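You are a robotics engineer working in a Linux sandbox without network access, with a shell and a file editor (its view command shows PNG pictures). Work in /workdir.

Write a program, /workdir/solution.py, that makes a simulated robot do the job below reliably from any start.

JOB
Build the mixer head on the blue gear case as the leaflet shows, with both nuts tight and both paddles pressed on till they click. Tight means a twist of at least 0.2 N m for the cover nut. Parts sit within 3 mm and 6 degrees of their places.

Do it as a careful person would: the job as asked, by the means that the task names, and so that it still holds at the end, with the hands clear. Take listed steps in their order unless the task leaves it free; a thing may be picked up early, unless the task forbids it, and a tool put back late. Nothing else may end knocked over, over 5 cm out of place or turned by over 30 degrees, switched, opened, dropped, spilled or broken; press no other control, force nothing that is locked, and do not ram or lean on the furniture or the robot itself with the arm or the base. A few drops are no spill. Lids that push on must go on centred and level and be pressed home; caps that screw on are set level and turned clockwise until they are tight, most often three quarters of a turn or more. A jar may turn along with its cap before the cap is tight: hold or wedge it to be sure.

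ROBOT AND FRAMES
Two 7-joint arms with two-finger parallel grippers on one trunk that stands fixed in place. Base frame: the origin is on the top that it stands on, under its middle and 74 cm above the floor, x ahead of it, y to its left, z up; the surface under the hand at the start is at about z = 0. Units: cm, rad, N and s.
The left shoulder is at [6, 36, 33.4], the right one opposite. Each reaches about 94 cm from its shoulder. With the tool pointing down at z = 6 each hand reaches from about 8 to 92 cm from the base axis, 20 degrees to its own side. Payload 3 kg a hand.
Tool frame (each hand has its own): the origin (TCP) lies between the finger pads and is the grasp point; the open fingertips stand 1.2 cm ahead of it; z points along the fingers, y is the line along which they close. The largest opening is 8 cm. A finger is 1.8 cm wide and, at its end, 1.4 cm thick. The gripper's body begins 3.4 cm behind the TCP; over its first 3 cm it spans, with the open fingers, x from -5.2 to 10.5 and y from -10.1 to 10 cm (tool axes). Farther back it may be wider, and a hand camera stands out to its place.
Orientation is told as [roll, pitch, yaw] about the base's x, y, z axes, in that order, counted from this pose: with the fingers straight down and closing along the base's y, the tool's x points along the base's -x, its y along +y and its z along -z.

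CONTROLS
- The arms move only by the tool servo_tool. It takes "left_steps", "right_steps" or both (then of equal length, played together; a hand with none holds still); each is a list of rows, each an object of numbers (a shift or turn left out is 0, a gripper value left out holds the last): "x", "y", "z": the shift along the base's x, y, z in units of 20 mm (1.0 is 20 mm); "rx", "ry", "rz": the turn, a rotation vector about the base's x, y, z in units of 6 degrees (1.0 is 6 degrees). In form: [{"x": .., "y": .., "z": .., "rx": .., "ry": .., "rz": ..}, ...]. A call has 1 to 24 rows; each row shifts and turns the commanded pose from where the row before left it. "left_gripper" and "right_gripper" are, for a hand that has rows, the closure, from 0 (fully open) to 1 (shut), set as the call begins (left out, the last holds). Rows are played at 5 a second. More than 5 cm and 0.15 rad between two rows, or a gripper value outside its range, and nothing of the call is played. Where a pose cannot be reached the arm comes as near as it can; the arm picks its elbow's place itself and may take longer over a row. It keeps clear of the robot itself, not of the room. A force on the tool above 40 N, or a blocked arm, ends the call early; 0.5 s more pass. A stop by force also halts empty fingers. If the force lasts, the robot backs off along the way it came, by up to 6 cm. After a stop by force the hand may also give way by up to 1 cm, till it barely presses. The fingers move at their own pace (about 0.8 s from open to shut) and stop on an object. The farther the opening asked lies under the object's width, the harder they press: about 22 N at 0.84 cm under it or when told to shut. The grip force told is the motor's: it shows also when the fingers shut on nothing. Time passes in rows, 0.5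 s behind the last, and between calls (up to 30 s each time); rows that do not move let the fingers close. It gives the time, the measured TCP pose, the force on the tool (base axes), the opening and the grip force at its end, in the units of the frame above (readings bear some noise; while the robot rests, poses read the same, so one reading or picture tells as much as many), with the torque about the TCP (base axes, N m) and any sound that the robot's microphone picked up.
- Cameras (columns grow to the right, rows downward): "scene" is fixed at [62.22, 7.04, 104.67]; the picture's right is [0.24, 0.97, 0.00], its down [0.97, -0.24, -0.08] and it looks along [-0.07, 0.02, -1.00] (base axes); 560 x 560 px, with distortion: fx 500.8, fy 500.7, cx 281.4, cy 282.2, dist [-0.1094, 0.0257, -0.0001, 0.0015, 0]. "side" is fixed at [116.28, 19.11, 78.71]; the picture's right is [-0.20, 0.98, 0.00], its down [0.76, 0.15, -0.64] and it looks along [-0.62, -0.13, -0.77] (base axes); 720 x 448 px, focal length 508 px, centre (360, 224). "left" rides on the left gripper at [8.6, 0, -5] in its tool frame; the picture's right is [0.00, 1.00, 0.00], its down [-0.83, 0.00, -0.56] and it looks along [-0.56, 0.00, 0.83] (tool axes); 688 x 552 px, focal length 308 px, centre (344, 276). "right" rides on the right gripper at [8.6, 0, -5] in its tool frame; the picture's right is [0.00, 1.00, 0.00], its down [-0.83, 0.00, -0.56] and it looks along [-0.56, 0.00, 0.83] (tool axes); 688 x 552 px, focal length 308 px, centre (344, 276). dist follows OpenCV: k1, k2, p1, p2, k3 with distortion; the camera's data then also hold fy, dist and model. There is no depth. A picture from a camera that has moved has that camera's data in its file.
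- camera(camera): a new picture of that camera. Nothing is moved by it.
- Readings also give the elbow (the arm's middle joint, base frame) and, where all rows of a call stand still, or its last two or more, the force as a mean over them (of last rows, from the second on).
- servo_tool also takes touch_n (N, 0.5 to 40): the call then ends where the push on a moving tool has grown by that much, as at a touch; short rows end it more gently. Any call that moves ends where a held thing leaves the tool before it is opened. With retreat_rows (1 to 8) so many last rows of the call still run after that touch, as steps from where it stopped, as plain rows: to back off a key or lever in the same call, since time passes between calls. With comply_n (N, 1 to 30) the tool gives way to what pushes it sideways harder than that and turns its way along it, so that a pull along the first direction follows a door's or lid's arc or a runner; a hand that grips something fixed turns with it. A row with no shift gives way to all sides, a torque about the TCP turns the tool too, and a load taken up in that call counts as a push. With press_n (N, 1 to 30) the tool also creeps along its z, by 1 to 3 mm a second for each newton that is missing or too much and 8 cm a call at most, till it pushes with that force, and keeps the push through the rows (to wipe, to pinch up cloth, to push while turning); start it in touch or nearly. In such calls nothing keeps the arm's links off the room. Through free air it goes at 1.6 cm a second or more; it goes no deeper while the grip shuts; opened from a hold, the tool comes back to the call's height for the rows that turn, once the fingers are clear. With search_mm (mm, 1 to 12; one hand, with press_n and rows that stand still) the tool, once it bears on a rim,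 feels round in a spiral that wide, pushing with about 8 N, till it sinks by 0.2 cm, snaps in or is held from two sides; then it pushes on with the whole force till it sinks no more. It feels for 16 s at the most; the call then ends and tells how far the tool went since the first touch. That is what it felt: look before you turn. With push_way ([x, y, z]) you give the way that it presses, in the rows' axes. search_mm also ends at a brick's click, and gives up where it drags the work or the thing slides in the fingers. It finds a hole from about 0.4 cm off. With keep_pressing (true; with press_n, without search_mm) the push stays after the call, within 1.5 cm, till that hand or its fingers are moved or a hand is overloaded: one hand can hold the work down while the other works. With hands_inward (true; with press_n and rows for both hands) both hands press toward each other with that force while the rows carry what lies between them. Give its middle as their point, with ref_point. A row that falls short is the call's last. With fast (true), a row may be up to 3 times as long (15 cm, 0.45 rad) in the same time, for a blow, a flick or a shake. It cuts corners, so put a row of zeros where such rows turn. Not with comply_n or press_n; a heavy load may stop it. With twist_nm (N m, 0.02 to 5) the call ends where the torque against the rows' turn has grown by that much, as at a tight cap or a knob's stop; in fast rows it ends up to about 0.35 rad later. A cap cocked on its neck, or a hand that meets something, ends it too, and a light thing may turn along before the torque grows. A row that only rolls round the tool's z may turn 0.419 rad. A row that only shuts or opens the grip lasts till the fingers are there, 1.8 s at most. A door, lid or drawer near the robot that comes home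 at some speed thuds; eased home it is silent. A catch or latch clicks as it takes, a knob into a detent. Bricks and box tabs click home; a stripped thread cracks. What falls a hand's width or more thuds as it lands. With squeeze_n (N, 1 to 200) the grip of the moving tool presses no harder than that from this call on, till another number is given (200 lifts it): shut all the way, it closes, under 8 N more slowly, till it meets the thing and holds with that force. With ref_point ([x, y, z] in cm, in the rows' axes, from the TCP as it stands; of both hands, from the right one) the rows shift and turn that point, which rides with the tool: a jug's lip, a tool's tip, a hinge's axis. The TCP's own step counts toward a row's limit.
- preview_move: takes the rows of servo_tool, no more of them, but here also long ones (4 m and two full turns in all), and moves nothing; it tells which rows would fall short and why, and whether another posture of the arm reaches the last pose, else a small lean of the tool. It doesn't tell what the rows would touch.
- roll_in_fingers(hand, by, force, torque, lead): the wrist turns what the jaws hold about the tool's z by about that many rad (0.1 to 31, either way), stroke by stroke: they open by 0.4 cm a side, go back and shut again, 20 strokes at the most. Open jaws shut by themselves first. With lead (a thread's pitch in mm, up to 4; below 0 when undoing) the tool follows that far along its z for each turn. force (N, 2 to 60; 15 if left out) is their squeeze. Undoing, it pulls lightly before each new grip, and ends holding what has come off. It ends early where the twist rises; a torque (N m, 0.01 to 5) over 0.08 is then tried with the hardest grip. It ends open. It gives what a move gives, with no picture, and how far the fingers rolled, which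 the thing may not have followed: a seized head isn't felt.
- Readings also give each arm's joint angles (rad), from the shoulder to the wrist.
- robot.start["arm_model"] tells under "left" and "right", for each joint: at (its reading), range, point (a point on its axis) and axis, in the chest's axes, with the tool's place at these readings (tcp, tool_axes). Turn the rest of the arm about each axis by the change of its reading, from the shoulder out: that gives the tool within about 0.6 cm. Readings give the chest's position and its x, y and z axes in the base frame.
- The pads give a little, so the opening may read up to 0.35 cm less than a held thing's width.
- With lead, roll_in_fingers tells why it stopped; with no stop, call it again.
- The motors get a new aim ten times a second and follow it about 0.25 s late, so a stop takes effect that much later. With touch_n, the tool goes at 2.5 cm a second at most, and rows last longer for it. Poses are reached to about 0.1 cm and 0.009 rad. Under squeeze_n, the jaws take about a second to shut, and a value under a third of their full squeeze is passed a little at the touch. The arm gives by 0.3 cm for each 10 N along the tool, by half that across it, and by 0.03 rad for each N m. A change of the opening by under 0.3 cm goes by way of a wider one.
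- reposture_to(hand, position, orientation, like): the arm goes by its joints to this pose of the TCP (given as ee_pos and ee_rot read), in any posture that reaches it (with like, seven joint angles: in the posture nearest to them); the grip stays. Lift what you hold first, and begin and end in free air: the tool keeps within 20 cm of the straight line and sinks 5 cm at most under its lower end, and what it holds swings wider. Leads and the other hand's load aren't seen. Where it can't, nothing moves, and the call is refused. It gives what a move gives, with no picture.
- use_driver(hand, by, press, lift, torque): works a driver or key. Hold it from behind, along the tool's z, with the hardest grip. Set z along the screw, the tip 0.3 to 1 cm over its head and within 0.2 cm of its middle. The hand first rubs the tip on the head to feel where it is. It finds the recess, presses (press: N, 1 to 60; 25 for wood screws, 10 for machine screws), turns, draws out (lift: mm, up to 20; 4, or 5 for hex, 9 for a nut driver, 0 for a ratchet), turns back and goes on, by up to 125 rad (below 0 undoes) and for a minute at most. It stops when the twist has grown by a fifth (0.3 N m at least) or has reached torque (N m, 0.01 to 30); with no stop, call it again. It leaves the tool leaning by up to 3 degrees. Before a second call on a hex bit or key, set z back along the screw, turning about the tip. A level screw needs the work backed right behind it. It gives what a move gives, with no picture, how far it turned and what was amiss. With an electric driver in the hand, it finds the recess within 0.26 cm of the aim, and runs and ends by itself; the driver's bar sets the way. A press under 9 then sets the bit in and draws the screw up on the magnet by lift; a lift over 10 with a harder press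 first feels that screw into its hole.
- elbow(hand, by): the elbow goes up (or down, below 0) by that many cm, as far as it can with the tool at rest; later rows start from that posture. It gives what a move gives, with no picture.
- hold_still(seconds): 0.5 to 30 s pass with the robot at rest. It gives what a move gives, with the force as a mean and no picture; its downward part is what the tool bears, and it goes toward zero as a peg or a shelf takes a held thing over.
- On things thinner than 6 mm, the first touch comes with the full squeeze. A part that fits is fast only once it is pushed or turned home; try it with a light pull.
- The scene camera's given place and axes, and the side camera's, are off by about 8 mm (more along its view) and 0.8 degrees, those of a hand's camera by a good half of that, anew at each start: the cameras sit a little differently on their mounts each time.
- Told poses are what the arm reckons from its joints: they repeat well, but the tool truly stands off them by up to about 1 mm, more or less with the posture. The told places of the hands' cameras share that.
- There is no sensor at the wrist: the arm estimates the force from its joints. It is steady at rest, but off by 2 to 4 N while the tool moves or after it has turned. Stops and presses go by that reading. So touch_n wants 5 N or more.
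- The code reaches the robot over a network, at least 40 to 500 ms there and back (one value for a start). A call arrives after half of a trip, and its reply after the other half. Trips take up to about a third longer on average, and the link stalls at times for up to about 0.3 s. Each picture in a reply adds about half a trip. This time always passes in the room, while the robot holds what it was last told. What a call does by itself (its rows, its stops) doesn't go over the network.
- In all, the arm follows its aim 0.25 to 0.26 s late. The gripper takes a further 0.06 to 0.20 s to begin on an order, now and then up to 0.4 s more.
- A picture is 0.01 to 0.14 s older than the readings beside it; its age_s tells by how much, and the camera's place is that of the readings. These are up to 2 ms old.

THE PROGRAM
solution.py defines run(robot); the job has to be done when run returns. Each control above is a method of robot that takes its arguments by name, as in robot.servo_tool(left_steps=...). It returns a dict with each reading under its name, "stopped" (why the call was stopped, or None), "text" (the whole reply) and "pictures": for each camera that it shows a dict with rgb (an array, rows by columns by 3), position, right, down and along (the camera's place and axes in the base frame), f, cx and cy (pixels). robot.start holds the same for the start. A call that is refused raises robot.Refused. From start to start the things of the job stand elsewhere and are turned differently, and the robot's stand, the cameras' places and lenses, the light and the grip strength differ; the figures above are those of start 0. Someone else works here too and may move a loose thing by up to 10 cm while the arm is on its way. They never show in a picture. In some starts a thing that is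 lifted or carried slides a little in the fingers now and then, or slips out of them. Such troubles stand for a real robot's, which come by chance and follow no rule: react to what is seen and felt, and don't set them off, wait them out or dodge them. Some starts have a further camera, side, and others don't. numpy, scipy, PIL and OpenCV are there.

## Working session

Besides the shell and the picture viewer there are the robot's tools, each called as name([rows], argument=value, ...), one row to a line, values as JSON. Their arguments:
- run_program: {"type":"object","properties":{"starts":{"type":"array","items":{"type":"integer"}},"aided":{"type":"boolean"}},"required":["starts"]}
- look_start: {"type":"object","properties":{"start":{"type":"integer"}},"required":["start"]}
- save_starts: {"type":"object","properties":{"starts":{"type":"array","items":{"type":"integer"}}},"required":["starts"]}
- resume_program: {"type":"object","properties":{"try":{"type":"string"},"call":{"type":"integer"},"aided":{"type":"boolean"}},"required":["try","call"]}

Start 0 reads:
clock: 0.0
left_ee_pos: [60.6, 21.92, 32.05]
left_ee_rot: [0.0, 0.002, 0.001]
left_contact_force: [0.0, 0.0, 0.0]
left_moment: [0.0, 0.0, 0.0]
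left_gripper_width: 8.01
left_grip_force: 0.1
left_joint angles: [0.152, 0.059, 0.103, 2.025, -0.005, 1.058, 0.258]
left_elbow: [15.81, 33.59, 64.51]
right_ee_pos: [52.19, -24.39, 31.67]
right_ee_rot: [0.0, 0.0, -0.003]
right_contact_force: [0.0, 0.0, 0.0]
right_moment: [0.0, 0.0, 0.0]
right_gripper_width: 8.01
right_grip_force: 0.0
right_joint angles: [0.157, -0.195, 0.086, 2.332, 0.021, 1.004, 0.234]
right_elbow: [7.79, -35.0, 66.01]
chest position: [0.01, 0.0, 33.4]
chest axes: [[1.0, 0.0, 0.0], [0.0, 1.0, 0.0], [0.0, 0.0, 1.0]]
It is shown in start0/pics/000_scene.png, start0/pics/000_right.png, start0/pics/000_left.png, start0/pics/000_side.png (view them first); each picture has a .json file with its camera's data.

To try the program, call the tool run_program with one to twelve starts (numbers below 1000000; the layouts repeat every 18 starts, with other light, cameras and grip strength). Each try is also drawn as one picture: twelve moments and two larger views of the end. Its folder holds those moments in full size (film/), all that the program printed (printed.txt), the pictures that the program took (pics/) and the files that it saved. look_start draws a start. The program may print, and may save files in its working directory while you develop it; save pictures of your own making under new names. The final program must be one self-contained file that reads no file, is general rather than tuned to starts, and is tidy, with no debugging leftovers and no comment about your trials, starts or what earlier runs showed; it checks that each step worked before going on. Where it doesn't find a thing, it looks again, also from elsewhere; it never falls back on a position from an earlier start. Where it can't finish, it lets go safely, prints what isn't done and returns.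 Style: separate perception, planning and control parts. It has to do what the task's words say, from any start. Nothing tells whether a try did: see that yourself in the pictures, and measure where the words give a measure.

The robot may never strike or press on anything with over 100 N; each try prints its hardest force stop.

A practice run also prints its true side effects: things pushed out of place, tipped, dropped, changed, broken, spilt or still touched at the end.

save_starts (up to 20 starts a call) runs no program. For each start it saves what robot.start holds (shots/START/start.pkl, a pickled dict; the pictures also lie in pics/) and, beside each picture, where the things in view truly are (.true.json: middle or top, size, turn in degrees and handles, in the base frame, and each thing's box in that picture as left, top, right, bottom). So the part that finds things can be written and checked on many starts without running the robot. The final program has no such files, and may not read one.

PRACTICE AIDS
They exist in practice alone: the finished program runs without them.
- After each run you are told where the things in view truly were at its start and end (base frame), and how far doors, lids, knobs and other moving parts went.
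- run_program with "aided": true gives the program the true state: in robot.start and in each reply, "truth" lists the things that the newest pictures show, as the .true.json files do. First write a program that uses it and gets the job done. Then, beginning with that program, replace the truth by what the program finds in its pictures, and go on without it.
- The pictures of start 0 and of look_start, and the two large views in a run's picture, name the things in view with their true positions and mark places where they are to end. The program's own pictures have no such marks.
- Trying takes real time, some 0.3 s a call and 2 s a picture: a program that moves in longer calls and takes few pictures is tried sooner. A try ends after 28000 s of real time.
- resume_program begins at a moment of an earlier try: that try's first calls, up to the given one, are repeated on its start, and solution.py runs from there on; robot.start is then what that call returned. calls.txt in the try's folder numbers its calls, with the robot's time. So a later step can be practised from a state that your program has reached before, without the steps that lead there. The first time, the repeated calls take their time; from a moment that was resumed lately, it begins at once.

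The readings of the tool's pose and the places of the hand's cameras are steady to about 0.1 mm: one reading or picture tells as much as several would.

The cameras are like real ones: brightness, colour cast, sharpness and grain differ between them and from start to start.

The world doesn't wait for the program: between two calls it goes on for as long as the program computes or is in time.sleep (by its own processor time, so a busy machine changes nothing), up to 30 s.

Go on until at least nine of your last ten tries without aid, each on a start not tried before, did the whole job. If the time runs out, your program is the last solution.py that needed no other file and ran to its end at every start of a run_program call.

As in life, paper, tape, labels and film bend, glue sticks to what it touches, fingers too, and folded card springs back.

```bash
cd /workdir; ls -laR . | head -50; cat start0/pics/*.json; nproc; free -g; python3 -c "import cv2,scipy,numpy;print(cv2.__version__,scipy.__version__,numpy.__version__)"; pip list 2>/dev/null
```

```text
.:
total 16
drwxr-xr-x  4 agent agent 4096 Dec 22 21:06 .
drwxr-xr-x 22 root  root  4096 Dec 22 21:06 ..
drwxr-xr-x  2 agent agent 4096 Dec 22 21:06 pics
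drwxr-xr-x  3 agent agent 4096 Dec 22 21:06 start0

./pics:
total 8
drwxr-xr-x 2 agent agent 4096 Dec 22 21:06 .
drwxr-xr-x 4 agent agent 4096 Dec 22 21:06 ..

./start0:
total 12
drwxr-xr-x 3 agent agent 4096 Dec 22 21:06 .
drwxr-xr-x 4 agent agent 4096 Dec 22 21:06 ..
drwxr-xr-x 2 agent agent 4096 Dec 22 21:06 pics

./start0/pics:
total 1944
drwxr-xr-x 2 agent agent   4096 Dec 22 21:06 .
drwxr-xr-x 3 agent agent   4096 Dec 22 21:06 ..
-rw-r--r-- 1 agent agent    190 Jan  1  1970 000_left.json
-rw-r--r-- 1 agent agent 454973 Jan  1  1970 000_left.png
-rw-r--r-- 1 agent agent    190 Jan  1  1970 000_right.json
-rw-r--r-- 1 agent agent 580594 Jan  1  1970 000_right.png
-rw-r--r-- 1 agent agent    273 Jan  1  1970 000_scene.json
-rw-r--r-- 1 agent agent 447544 Jan  1  1970 000_scene.png
-rw-r--r-- 1 agent agent    195 Jan  1  1970 000_side.json
-rw-r--r-- 1 agent agent 471399 Jan  1  1970 000_side.png
{"position": [52.15, 21.88, 37.19], "right": [0.0003, 1.0, 0.0007], "down": [0.8278, -0.0005, 0.561], "along": [0.561, 0.0004, -0.8278], "f": 307.7, "cx": 344.0, "cy": 276.0, "age_s": 0.024}{"position": [43.63, -24.36, 36.75], "right": [0.004, 1.0, 0.0019], "down": [0.827, -0.0044, 0.5621], "along": [0.5621, -0.0006, -0.827], "f": 307.7, "cx": 344.0, "cy": 276.0, "age_s": 0.02}{"position": [62.22, 7.04, 104.67], "right": [0.2393, 0.9709, 0.0], "down": [0.9682, -0.2386, -0.0755], "along": [-0.0734, 0.0181, -0.9971], "f": 500.8, "cx": 281.4, "cy": 282.2, "fy": 500.7, "dist": [-0.1094, 0.0257, -0.0001, 0.0015, 0], "model": "radial", "age_s": 0.042}{"position": [116.28, 19.11, 78.71], "right": [-0.1984, 0.9801, 0.0], "down": [0.7557, 0.1529, -0.6369], "along": [-0.6242, -0.1263, -0.771], "f": 508.5, "cx": 360.0, "cy": 224.0, "age_s": 0.024}2
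               total        used        free      shared  buff/cache   available
Mem:               3           0           3           0           0           3
Swap:              0           0           0
4.12.0 1.16.1 2.3.5
```

View /workdir/start0/pics/000_scene.png

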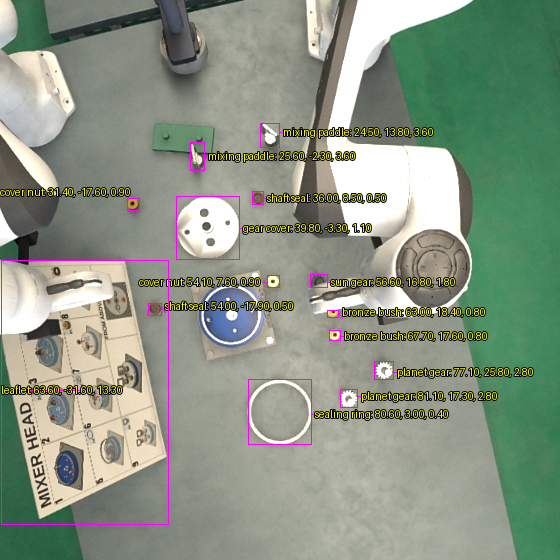

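View /workdir/start0/pics/000_right.png

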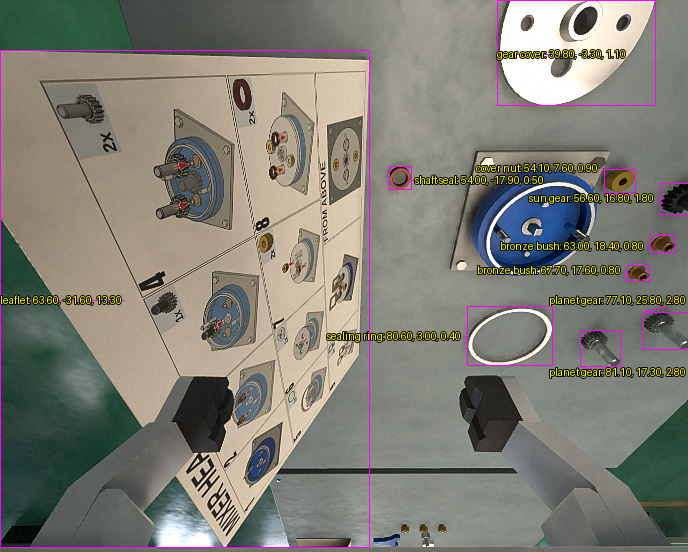

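View /workdir/start0/pics/000_left.png

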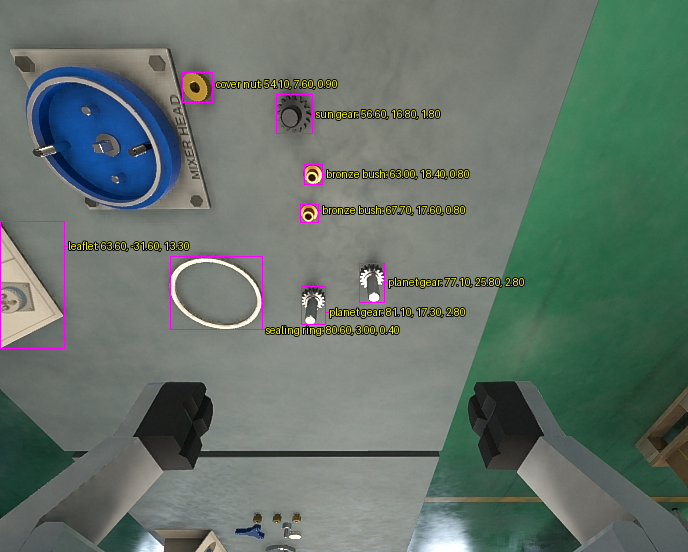

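View /workdir/start0/pics/000_side.png

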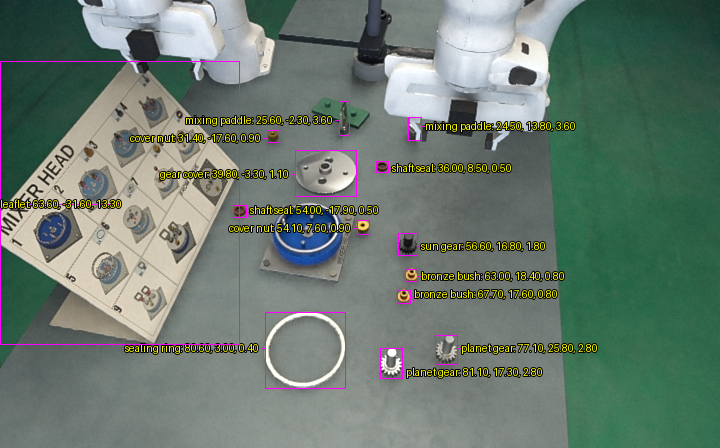

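save_starts(starts=[0,1,2,3,4,5,6,7,8,9,10,11,12,13,14,15,16,17])

```text
shots/0: start.pkl, pics/000_scene.true.json, pics/000_right.true.json, pics/000_left.true.json, pics/000_side.true.json
shots/1: start.pkl, pics/000_scene.true.json, pics/000_right.true.json, pics/000_left.true.json, pics/000_side.true.json
shots/2: start.pkl, pics/000_scene.true.json, pics/000_right.true.json, pics/000_left.true.json, pics/000_side.true.json
shots/3: start.pkl, pics/000_scene.true.json, pics/000_right.true.json, pics/000_left.true.json, pics/000_side.true.json
shots/4: start.pkl, pics/000_scene.true.json, pics/000_right.true.json, pics/000_left.true.json, pics/000_side.true.json
shots/5: start.pkl, pics/000_scene.true.json, pics/000_right.true.json, pics/000_left.true.json, pics/000_side.true.json
shots/6: start.pkl, pics/000_scene.true.json, pics/000_right.true.json, pics/000_left.true.json, pics/000_side.true.json
shots/7: start.pkl, pics/000_scene.true.json, pics/000_right.true.json, pics/000_left.true.json, pics/000_side.true.json
shots/8: start.pkl, pics/000_scene.true.json, pics/000_right.true.json, pics/000_left.true.json, pics/000_side.true.json
shots/9: start.pkl, pics/000_scene.true.json, pics/000_right.true.json, pics/000_left.true.json, pics/000_side.true.json
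shots/10: start.pkl, pics/000_scene.true.json, pics/000_right.true.json, pics/000_left.true.json, pics/000_side.true.json
shots/11: start.pkl, pics/000_scene.true.json, pics/000_right.true.json, pics/000_left.true.json, pics/000_side.true.json
shots/12: start.pkl, pics/000_scene.true.json, pics/000_right.true.json, pics/000_left.true.json, pics/000_side.true.json
shots/13: start.pkl, pics/000_scene.true.json, pics/000_right.true.json, pics/000_left.true.json, pics/000_side.true.json
shots/14: start.pkl, pics/000_scene.true.json, pics/000_right.true.json, pics/000_left.true.json, pics/000_side.true.json
shots/15: start.pkl, pics/000_scene.true.json, pics/000_right.true.json, pics/000_left.true.json, pics/000_side.true.json
shots/16: start.pkl, pics/000_scene.true.json, pics/000_right.true.json, pics/000_left.true.json, pics/000_side.true.json
shots/17: start.pkl, pics/000_scene.true.json, pics/000_right.true.json, pics/000_left.true.json, pics/000_side.true.json
```

```bash
cd /workdir; ls shots/0 shots/0/pics; cat shots/0/pics/000_scene.true.json; python3 -c "
import pickle
d=pickle.load(open('shots/0/start.pkl','rb'))
for k,v in d.items():
    if k=='pictures':
        for c,p in v.items(): print(c,{a:(b if a!='rgb' else b.shape) for a,b in p.items()})
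    else: print(k,repr(v))
"
```

```text
shots/0:
pics
start.pkl

shots/0/pics:
000_left.json
000_left.png
000_left.true.json
000_right.json
000_right.png
000_right.true.json
000_scene.json
000_scene.png
000_scene.true.json
000_side.json
000_side.png
000_side.true.json
{"time_s": 0.0, "things": [{"name": "sun gear", "centre": [56.6, 16.8, 1.8], "size": [3.5, 3.5, 3.6], "yaw": 18.0, "tilt": 0, "foot_top_z": [0.0, 3.7], "box": [310, 274, 327, 287]}, {"name": "bronze bush", "centre": [63.0, 18.4, 0.8], "size": [2.2, 2.2, 1.5], "yaw": -138.0, "tilt": 0, "foot_top_z": [0.0, 1.5], "box": [327, 310, 338, 317]}, {"name": "planet gear", "centre": [77.1, 25.8, 2.8], "size": [3.5, 3.5, 5.5], "yaw": -145.0, "tilt": 0, "foot_top_z": [0.0, 5.5], "box": [374, 361, 393, 379]}, {"name": "shaft seal", "centre": [36.0, 8.5, 0.5], "size": [2.5, 2.5, 0.9], "yaw": -81.0, "tilt": 0, "foot_top_z": [0.0, 0.9], "box": [252, 191, 263, 204]}, {"name": "bronze bush", "centre": [67.7, 17.6, 0.8], "size": [2.2, 2.2, 1.5], "yaw": 46.0, "tilt": 0, "foot_top_z": [0.0, 1.5], "box": [329, 330, 340, 340]}, {"name": "planet gear", "centre": [81.1, 17.3, 2.8], "size": [3.5, 3.5, 5.5], "yaw": 110.0, "tilt": 0, "foot_top_z": [0.0, 5.5], "box": [340, 389, 357, 407]}, {"name": "shaft seal", "centre": [54.0, -17.9, 0.5], "size": [2.5, 2.5, 0.9], "yaw": -88.0, "tilt": 0, "foot_top_z": [0.0, 0.9], "box": [148, 303, 161, 315]}, {"name": "sealing ring", "centre": [80.6, 3.0, 0.4], "size": [13.2, 13.2, 0.8], "yaw": -19.0, "tilt": 0, "foot_top_z": [0.0, 0.8], "box": [248, 379, 311, 444]}, {"name": "gear cover", "centre": [39.8, -3.3, 1.1], "size": [13.2, 13.2, 2.2], "yaw": 180.0, "tilt": 0, "foot_top_z": [0.0, 2.2], "box": [176, 196, 239, 259]}, {"name": "cover nut", "centre": [54.1, 7.6, 0.9], "size": [2.3, 2.3, 1.8],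 "yaw": -131.0, "tilt": 0, "foot_top_z": [0.0, 1.8], "box": [267, 275, 279, 287]}, {"name": "mixing paddle", "centre": [24.5, 13.8, 3.6], "size": [4.6, 2.3, 7.2], "yaw": -143.0, "tilt": 0, "foot_top_z": [0.0, 7.2], "box": [260, 123, 279, 147]}, {"name": "cover nut", "centre": [31.4, -17.6, 0.9], "size": [2.3, 2.3, 1.8], "yaw": 167.0, "tilt": 0, "foot_top_z": [0.0, 1.8], "box": [127, 198, 139, 210]}, {"name": "mixing paddle", "centre": [25.6, -2.3, 3.6], "size": [4.6, 2.3, 7.2], "yaw": -2.0, "tilt": 0, "foot_top_z": [0.0, 7.2], "box": [190, 142, 204, 170]}, {"name": "leaflet", "centre": [63.6, -31.6, 13.3], "size": [42.0, 19.3, 26.5], "yaw": 180.0, "tilt": 0, "foot_top_z": [0.0, 26.5], "box": [1, 260, 168, 524]}]}stopped None
text 'clock: 0.0\nleft_ee_pos: [60.6, 21.92, 32.05]\nleft_ee_rot: [0.0, 0.002, 0.001]\nleft_contact_force: [0.0, 0.0, 0.0]\nleft_moment: [0.0, 0.0, 0.0]\nleft_gripper_width: 8.01\nleft_grip_force: 0.1\nleft_joint angles: [0.152, 0.059, 0.103, 2.025, -0.005, 1.058, 0.258]\nleft_elbow: [15.81, 33.59, 64.51]\nright_ee_pos: [52.19, -24.39, 31.67]\nright_ee_rot: [0.0, 0.0, -0.003]\nright_contact_force: [0.0, 0.0, 0.0]\nright_moment: [0.0, 0.0, 0.0]\nright_gripper_width: 8.01\nright_grip_force: 0.0\nright_joint angles: [0.157, -0.195, 0.086, 2.332, 0.021, 1.004, 0.234]\nright_elbow: [7.79, -35.0, 66.01]\nchest position: [0.01, 0.0, 33.4]\nchest axes: [[1.0, 0.0, 0.0], [0.0, 1.0, 0.0], [0.0, 0.0, 1.0]]'
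clock 0.0
left_ee_pos [60.6, 21.92, 32.05]
left_ee_rot [0.0, 0.002, 0.001]
left_contact_force [0.0, 0.0, 0.0]
left_moment [0.0, 0.0, 0.0]
left_gripper_width 8.01
left_grip_force 0.1
left_joint angles [0.152, 0.059, 0.103, 2.025, -0.005, 1.058, 0.258]
left_elbow [15.81, 33.59, 64.51]
right_ee_pos [52.19, -24.39, 31.67]
right_ee_rot [0.0, 0.0, -0.003]
right_contact_force [0.0, 0.0, 0.0]
right_moment [0.0, 0.0, 0.0]
right_gripper_width 8.01
right_grip_force 0.0
right_joint angles [0.157, -0.195, 0.086, 2.332, 0.021, 1.004, 0.234]
right_elbow [7.79, -35.0, 66.01]
chest position [0.01, 0.0, 33.4]
chest axes [[1.0, 0.0, 0.0], [0.0, 1.0, 0.0], [0.0, 0.0, 1.0]]
scene {'position': array([ 62.22,   7.04, 104.67]), 'right': array([0.2393, 0.9709, 0.    ]), 'down': array([ 0.9682, -0.2386, -0.0755]), 'along': array([-0.0734,  0.0181, -0.9971]), 'f': 500.8, 'cx': 281.4, 'cy': 282.2, 'fy': 500.7, 'dist': array([-1.094e-01,  2.570e-02, -1.000e-04,  1.500e-03,  0.000e+00]), 'model': 'radial', 'age_s': 0.042, 'rgb': (560, 560, 3)}
right {'position': array([ 43.63, -24.36,  36.75]), 'right': array([0.004 , 1.    , 0.0019]), 'down': array([ 0.827 , -0.0044,  0.5621]), 'along': array([ 5.621e-01, -6.000e-04, -8.270e-01]), 'f': 307.7, 'cx': 344.0, 'cy': 276.0, 'age_s': 0.02, 'rgb': (552, 688, 3)}
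left {'position': array([52.15, 21.88, 37.19]), 'right': array([3.e-04, 1.e+00, 7.e-04]), 'down': array([ 8.278e-01, -5.000e-04,  5.610e-01]), 'along': array([ 5.610e-01,  4.000e-04, -8.278e-01]), 'f': 307.7, 'cx': 344.0, 'cy': 276.0, 'age_s': 0.024, 'rgb': (552, 688, 3)}
side {'position': array([116.28,  19.11,  78.71]), 'right': array([-0.1984,  0.9801,  0.    ]), 'down': array([ 0.7557,  0.1529, -0.6369]), 'along': array([-0.6242, -0.1263, -0.771 ]), 'f': 508.5, 'cx': 360.0, 'cy': 224.0, 'age_s': 0.024, 'rgb': (448, 720, 3)}
arm_model {'left': {'at': [0.15167, 0.06021, 0.10228, 2.02458, -0.00611, 1.05819, 0.25761], 'range': [[-2.86234, 2.86234], [-1.72788, 1.72788], [-2.86234, 2.86234], [0.10472, 3.03687], [-2.86234, 2.86234], [-0.57596, 3.12414], [-3.64774, 2.07694]], 'point': [[6.0, 36.0, 0.0], [6.0, 36.0, 0.0], [7.88, 35.71, 31.55], [15.85, 33.64, 31.05], [52.13, 24.16, 19.37], [52.13, 24.16, 19.37], [60.63, 21.92, 8.66]], 'axis': [[0.0, 0.0, -1.0], [0.1512, 0.9885, 0.0], [-0.0594, 0.0091, -0.9982], [0.2511, 0.9679, -0.0061], [-0.8423, 0.2216, 0.4914], [0.254, 0.9672, -0.0008], [0.0013, 0.0005, 1.0]], 'slides': [False, False, False, False, False, False, False], 'tcp': [60.61, 21.91, -1.34], 'tool_axes': [[-1.0, -0.0009, 0.0013], [-0.0009, 1.0, -0.0005], [-0.0013, -0.0005, -1.0]]}, 'right': {'at': [0.15725, -0.19583, 0.08587, 2.33193, 0.02025, 1.00391, 0.23335], 'range': [[-2.86234, 2.86234], [-1.72788, 1.72788], [-2.86234, 2.86234], [0.10472, 3.03687], [-2.86234, 2.86234], [-0.57596, 3.12414], [-3.64774, 2.07694]], 'point': [[6.0, -36.0, 0.0], [6.0, -36.0, 0.0], [-0.07, -36.96, 31.0], [7.78, -35.0, 32.6], [43.6, -26.41, 18.97], [43.6, -26.41, 18.97], [52.18, -24.4, 8.28]], 'axis': [[0.0, 0.0, 1.0], [-0.1566, 0.9877, 0.0], [-0.1922, -0.0305, 0.9809], [-0.2391, 0.9709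, -0.0167], [0.8217, 0.1931, -0.5362], [-0.2285, 0.9735, 0.0005], [0.0007, 0.0006, -1.0]], 'slides': [False, False, False, False, False, False, False], 'tcp': [52.18, -24.39, -1.72], 'tool_axes': [[-1.0, 0.0027, -0.0007], [0.0027, 1.0, 0.0006], [0.0007, 0.0006, -1.0]]}}
```

```bash
cd /workdir; mkdir -p v; python3 -c "
import pickle,numpy as np,cv2
ims=[]
for s in range(18):
    d=pickle.load(open(f'shots/{s}/start.pkl','rb'))
    im=d['pictures']['scene']['rgb'][:,:,::-1].copy()
    print(s,im.shape,d['left_ee_pos'],d['right_ee_pos'],d['pictures']['scene']['position'],list(d['pictures']), d['pictures']['left']['rgb'].shape, d['pictures']['left']['f'], d['chest position'] if 'chest position' in d else '')
    im=cv2.resize(im,(560,560))
    cv2.putText(im,str(s),(10,30),0,1,(0,0,255),2)
    ims.append(im)
for k in range(3):
    cv2.imwrite(f'v/scenes{k}.png',np.vstack([np.hstack(ims[6*k:6*k+3]),np.hstack(ims[6*k+3:6*k+6])]))
"
```

```text
0 (560, 560, 3) [60.6, 21.92, 32.05] [52.19, -24.39, 31.67] [ 62.22   7.04 104.67] ['scene', 'right', 'left', 'side'] (552, 688, 3) 307.7 [0.01, 0.0, 33.4]
1 (560, 560, 3) [54.71, 25.01, 32.32] [53.51, -18.95, 28.73] [  9.17   6.6  107.25] ['scene', 'right', 'left', 'side'] (552, 688, 3) 307.7 [-0.02, 0.01, 33.39]
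2 (560, 560, 3) [55.6, 6.8, 29.05] [54.34, -30.92, 26.87] [ 12.35 -10.6  112.42] ['scene', 'right', 'left', 'side'] (552, 688, 3) 307.7 [-0.0, -0.01, 33.4]
3 (560, 560, 3) [59.79, 5.12, 30.49] [46.91, -48.08, 28.8] [ 40.01  -7.8  111.1 ] ['scene', 'right', 'left', 'side'] (552, 688, 3) 307.7 [-0.0, -0.01, 33.42]
4 (560, 560, 3) [57.98, 30.7, 36.98] [51.63, -13.55, 36.01] [ 34.14  41.65 140.52] ['scene', 'right', 'left', 'side'] (552, 688, 3) 307.7 [-0.01, -0.01, 33.4]
5 (560, 560, 3) [57.23, 7.53, 36.06] [48.15, -29.08, 32.3] [ 18.4  -21.54 104.34] ['scene', 'right', 'left', 'side'] (552, 688, 3) 307.7 [-0.01, 0.01, 33.38]
6 (560, 560, 3) [63.67, 25.75, 36.4] [52.79, -27.35, 30.42] [ 85.45  -4.08 106.93] ['scene', 'right', 'left', 'side'] (552, 688, 3) 307.7 [0.0, -0.01, 33.39]
7 (560, 560, 3) [52.6, 13.73, 32.57] [56.89, -38.83, 31.94] [ 31.87 -23.14 111.16] ['scene', 'right', 'left', 'side'] (552, 688, 3) 307.7 [0.01, -0.0, 33.41]
8 (560, 560, 3) [64.34, 16.79, 30.32] [53.83, -32.63, 26.72] [ 59.7  -45.31 137.99] ['scene', 'right', 'left', 'side'] (552, 688, 3) 307.7 [0.0, 0.02, 33.41]
9 (560, 560, 3) [54.18, 25.57, 28.17] [57.31, -26.8, 29.94] [ 32.3   -8.77 113.47] ['scene', 'right', 'left', 'side'] (552, 688, 3) 307.7 [0.01, -0.0, 33.4]
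10 (560, 560, 3) [45.63, 16.49, 31.1] [55.06, -33.91, 33.1] [ 78.2  -27.37 106.47] ['scene', 'right', 'left', 'side'] (552, 688, 3) 307.7 [0.0, 0.0, 33.4]
11 (560, 560, 3) [52.98, 28.15, 34.36] [60.28, -23.03, 36.74] [ 14.19 -20.67 102.66] ['scene', 'right', 'left', 'side'] (552, 688, 3) 307.7 [0.02, 0.01, 33.39]
12 (560, 560, 3) [51.09, 20.05, 31.45] [57.55, -23.15, 37.37] [ 72.86  -4.65 107.87] ['scene', 'right', 'left', 'side'] (552, 688, 3) 307.7 [0.0, -0.01, 33.39]
13 (560, 560, 3) [47.18, 21.42, 34.74] [51.69, -30.57, 30.98] [ 74.92 -28.22 106.34] ['scene', 'right', 'left', 'side'] (552, 688, 3) 307.7 [0.0, -0.01, 33.4]
14 (560, 560, 3) [64.56, 22.33, 34.16] [59.19, -37.35, 32.11] [ 72.19 -26.82 102.36] ['scene', 'right', 'left', 'side'] (552, 688, 3) 307.7 [-0.01, 0.01, 33.41]
15 (560, 560, 3) [55.13, 20.16, 33.59] [44.44, -26.64, 35.6] [ 26.37  -5.26 113.15] ['scene', 'right', 'left', 'side'] (552, 688, 3) 307.7 [-0.0, -0.01, 33.41]
16 (560, 560, 3) [61.3, 28.54, 36.98] [58.79, -21.25, 29.68] [ 78.31   2.45 147.02] ['scene', 'right', 'left', 'side'] (552, 688, 3) 307.7 [-0.01, -0.01, 33.39]
17 (560, 560, 3) [52.79, 29.07, 32.27] [59.94, -17.31, 33.93] [ 79.2   25.81 103.37] ['scene', 'right', 'left', 'side'] (552, 688, 3) 307.7 [0.0, -0.02, 33.4]
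```

View /workdir/v/scenes0.png

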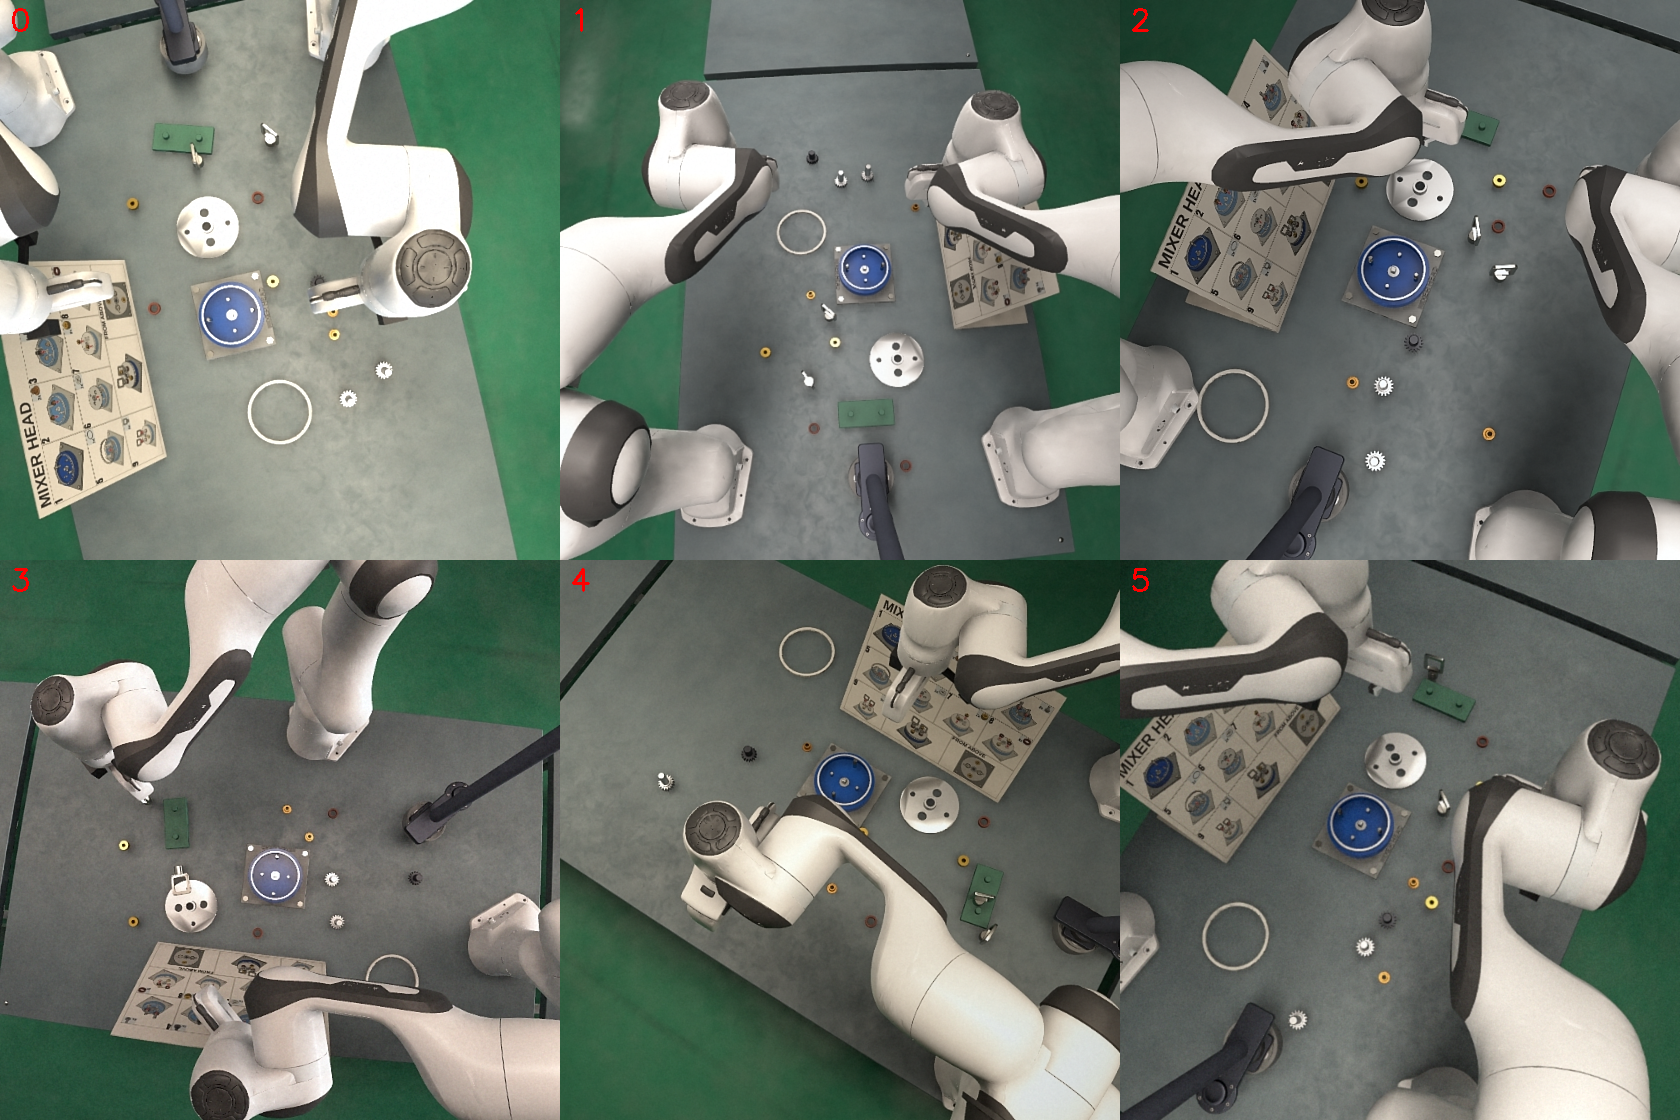

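View /workdir/v/scenes1.png

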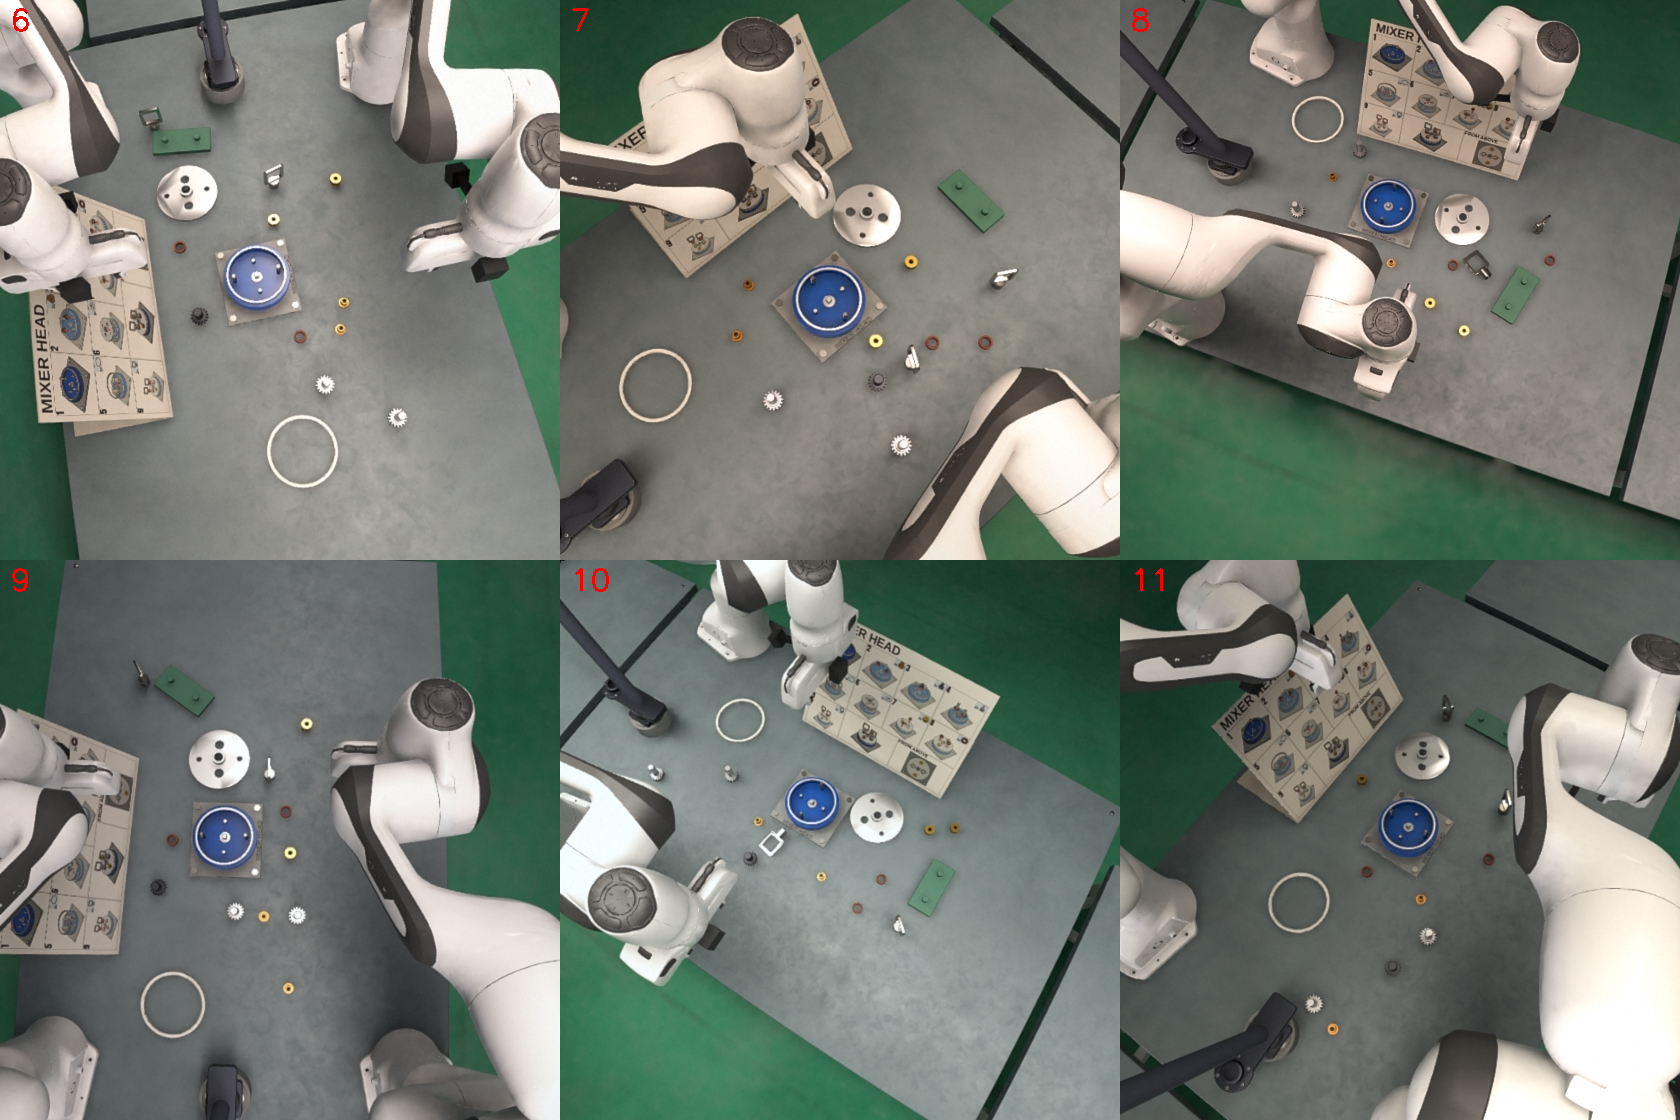

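View /workdir/v/scenes2.png

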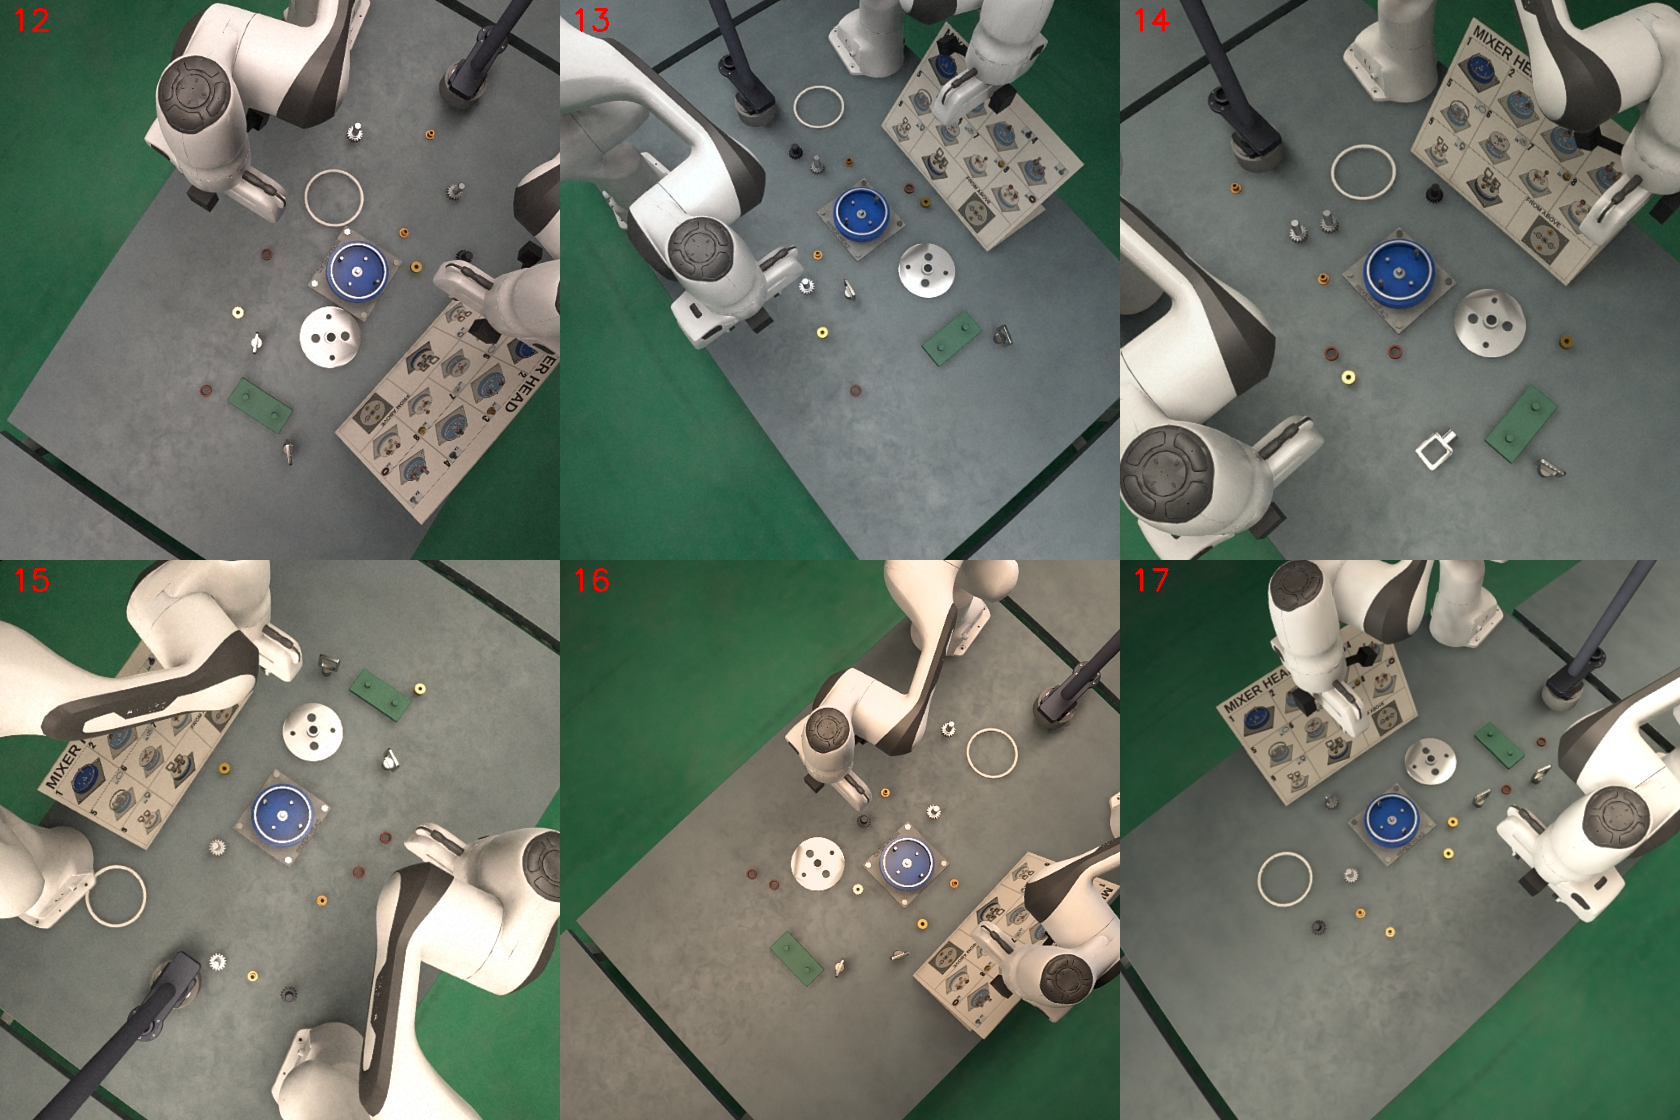

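```bash
cd /workdir; cat > truth.py <<'E'
import json,glob
def truth(s):
    T={}
    for f in sorted(glob.glob(f'/workdir/shots/{s}/pics/*.true.json')):
        for t in json.load(open(f))['things']:
            T[(t['name'],tuple(t.get('centre',t.get('top',[]))))]=t
    return sorted(T.values(),key=lambda t:t['name'])
if __name__=='__main__':
    for s in range(18):
        print(s,'; '.join(f"{t['name'].split()[-1] if 'gear' not in t['name'] else t['name'][:6]} {t['centre'][0]:.0f},{t['centre'][1]:.0f}" + (f" y{t['yaw']:.0f} {t['size']}" if t['name']=='leaflet' else '') for t in truth(s)))
    S={}
    for s in range(18):
        for t in truth(s): S.setdefault(t['name'],set()).add((tuple(t['size']),t['tilt'],tuple(t['foot_top_z'])))
    for k,v in S.items(): print(k,v)
E
python3 truth.py
```

```text
0 bush 63,18; bush 68,18; nut 54,8; nut 31,-18; gear c 40,-3; leaflet 64,-32 y180 [42.0, 19.3, 26.5]; paddle 24,14; paddle 26,-2; planet 77,26; planet 81,17; ring 81,3; seal 36,8; seal 54,-18; sun ge 57,17
1 bush 68,-18; bush 44,12; nut 31,6; nut 30,23; gear c 26,-8; leaflet 54,-33 y-179 [42.0, 19.3, 26.5]; paddle 22,13; paddle 38,8; planet 78,-5; planet 77,2; ring 62,14; seal 11,12; seal 2,-8; sun ge 85,10
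2 bush 20,-24; bush 20,2; nut 66,-10; nut 56,15; gear c 59,4; leaflet 44,29 y3 [42.0, 19.3, 26.5]; paddle 53,-10; paddle 48,-17; holder 76,0; planet 8,-7; planet 21,-4; ring 8,20; seal 68,-20; seal 57,-13; sun ge 30,-6
3 bush 25,-16; bush 24,-25; nut 72,-27; nut 62,-44; gear c 59,-21; leaflet 63,2 y-46 [42.0, 19.3, 26.5]; paddle 51,-50; paddle 57,-28; holder 49,-40; planet 27,-4; planet 33,5; ring 32,25; seal 16,-16; seal 50,-5; sun ge 10,10
4 bush 49,19; bush 71,-6; nut 50,6; nut 28,-1; gear c 41,-8; leaflet 49,-27 y179 [42.0, 19.3, 26.5]; paddle 16,11; paddle 21,5; planet 93,18; planet 69,14; ring 84,-26; seal 38,21; seal 28,-11; sun ge 81,3
5 bush 41,-12; bush 22,-16; nut 39,-17; nut 65,-16; gear c 63,3; leaflet 49,31 y-5 [42.0, 19.3, 26.5]; paddle 86,5; paddle 57,-11; holder 81,0; planet 8,-5; planet 25,-10; ring 16,14; seal 75,-12; seal 47,-17; sun ge 32,-11
6 bush 62,12; bush 57,14; nut 30,19; nut 37,4; gear c 26,-13; leaflet 51,-33 y179 [42.0, 19.3, 26.5]; paddle 8,-17; paddle 28,6; planet 82,18; planet 72,6; ring 84,-1; seal 38,-16; seal 62,4; sun ge 54,-15
7 bush 34,9; bush 42,15; nut 53,-9; nut 68,-2; gear c 68,11; leaflet 55,33 y0 [42.0, 19.3, 26.5]; paddle 55,-16; paddle 78,-16; planet 44,-25; planet 32,-5; ring 18,11; seal 68,-22; seal 61,-16; sun ge 48,-14
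8 bush 25,6; bush 46,-10; nut 67,-20; nut 58,-17; gear c 59,6; leaflet 47,29 y2 [42.0, 19.3, 26.5]; paddle 77,9; paddle 66,-4; holder 76,-8; planet 20,-6; planet 29,14; ring 16,19; seal 60,-6; seal 82,3; sun ge 7,-11
9 bush 35,-6; bush 21,-12; nut 77,-14; nut 48,-12; gear c 68,4; leaflet 48,32 y-2 [42.0, 19.3, 26.5]; paddle 86,22; paddle 65,-7; holder 84,13; planet 36,-1; planet 36,-13; ring 17,12; seal 51,14; seal 57,-10; sun ge 40,16
10 bush 62,-12; bush 41,-8; nut 84,16; nut 79,12; gear c 66,8; leaflet 56,31 y0 [42.0, 19.3, 26.5]; paddle 84,-12; paddle 48,-10; planet 12,-12; planet 29,-2; ring 21,12; seal 75,-5; seal 74,-14; sun ge 45,-17
11 bush 40,-9; bush 8,-9; nut 56,18; nut 83,-12; gear c 70,10; leaflet 60,33 y-1 [42.0, 19.3, 26.5]; paddle 68,-13; paddle 82,11; planet 9,-3; planet 33,-15; ring 24,12; seal 38,4; seal 56,-16; sun ge 24,-12
12 bush 37,6; bush 14,-0; nut 72,-15; nut 43,12; gear c 66,5; leaflet 63,30 y-10 [42.0, 19.3, 26.5]; paddle 90,10; paddle 75,-8; planet 23,11; planet 24,-15; ring 39,-11; seal 90,-11; seal 58,-16; sun ge 35,21
13 bush 42,-12; bush 27,9; nut 57,-22; nut 48,17; gear c 60,6; leaflet 45,31 y-3 [42.0, 19.3, 26.5]; paddle 54,-12; paddle 83,8; planet 47,-18; planet 24,2; ring 10,13; seal 42,16; seal 72,-24; sun ge 17,0
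14 bush 31,-8; bush 4,-9; nut 49,-18; nut 71,16; gear c 59,8; leaflet 42,33 y1 [42.0, 19.3, 26.5]; paddle 68,-14; paddle 83,-4; holder 75,-1; planet 23,-0; planet 21,-6; ring 19,13; seal 51,-8; seal 43,-17; sun ge 32,20
15 bush 10,-12; bush 31,-15; nut 42,18; nut 82,-6; gear c 60,7; leaflet 39,32 y3 [42.0, 19.3, 26.5]; paddle 64,-10; paddle 74,13; holder 76,0; planet 28,10; planet 8,-4; ring 7,21; seal 50,-19; seal 41,-18; sun ge 11,-21
16 bush 51,14; bush 47,-14; nut 63,15; nut 69,-2; gear c 71,-13; leaflet 52,31 y2 [42.0, 19.3, 26.5]; paddle 85,8; paddle 73,16; planet 42,-2; planet 24,-15; ring 20,-3; seal 83,-17; seal 85,-23; sun ge 56,-13
17 bush 79,10; bush 76,17; nut 48,8; nut 54,13; gear c 41,-8; leaflet 54,-31 y177 [42.0, 19.3, 26.5]; paddle 24,13; paddle 39,8; planet 75,2; planet 67,-16; ring 87,-8; seal 31,10; seal 15,6; sun ge 88,6
bronze bush {((2.2, 2.2, 1.5), 0, (0.0, 1.5))}
cover nut {((2.3, 2.3, 1.8), 0, (0.0, 1.8))}
gear cover {((13.2, 13.2, 2.2), 0, (0.0, 2.2))}
leaflet {((42.0, 19.3, 26.5), 0, (0.0, 26.5))}
mixing paddle {((4.6, 2.3, 7.2), 99, (-0.8, 2.6)), ((4.6, 2.3, 7.2), 0, (1.2, 8.4)), ((4.6, 2.3, 7.2), 0, (0.0, 7.2)), ((4.6, 2.3, 7.2), 91, (0.0, 2.3))}
planet gear {((3.5, 3.5, 5.5), 0, (0.0, 5.5))}
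sealing ring {((13.2, 13.2, 0.8), 0, (0.0, 0.8))}
shaft seal {((2.5, 2.5, 0.9), 0, (0.0, 0.9))}
sun gear {((3.5, 3.5, 3.6), 0, (0.0, 3.7))}
paddle holder {((6.0, 13.0, 2.4), 0, (0.0, 2.4))}
```

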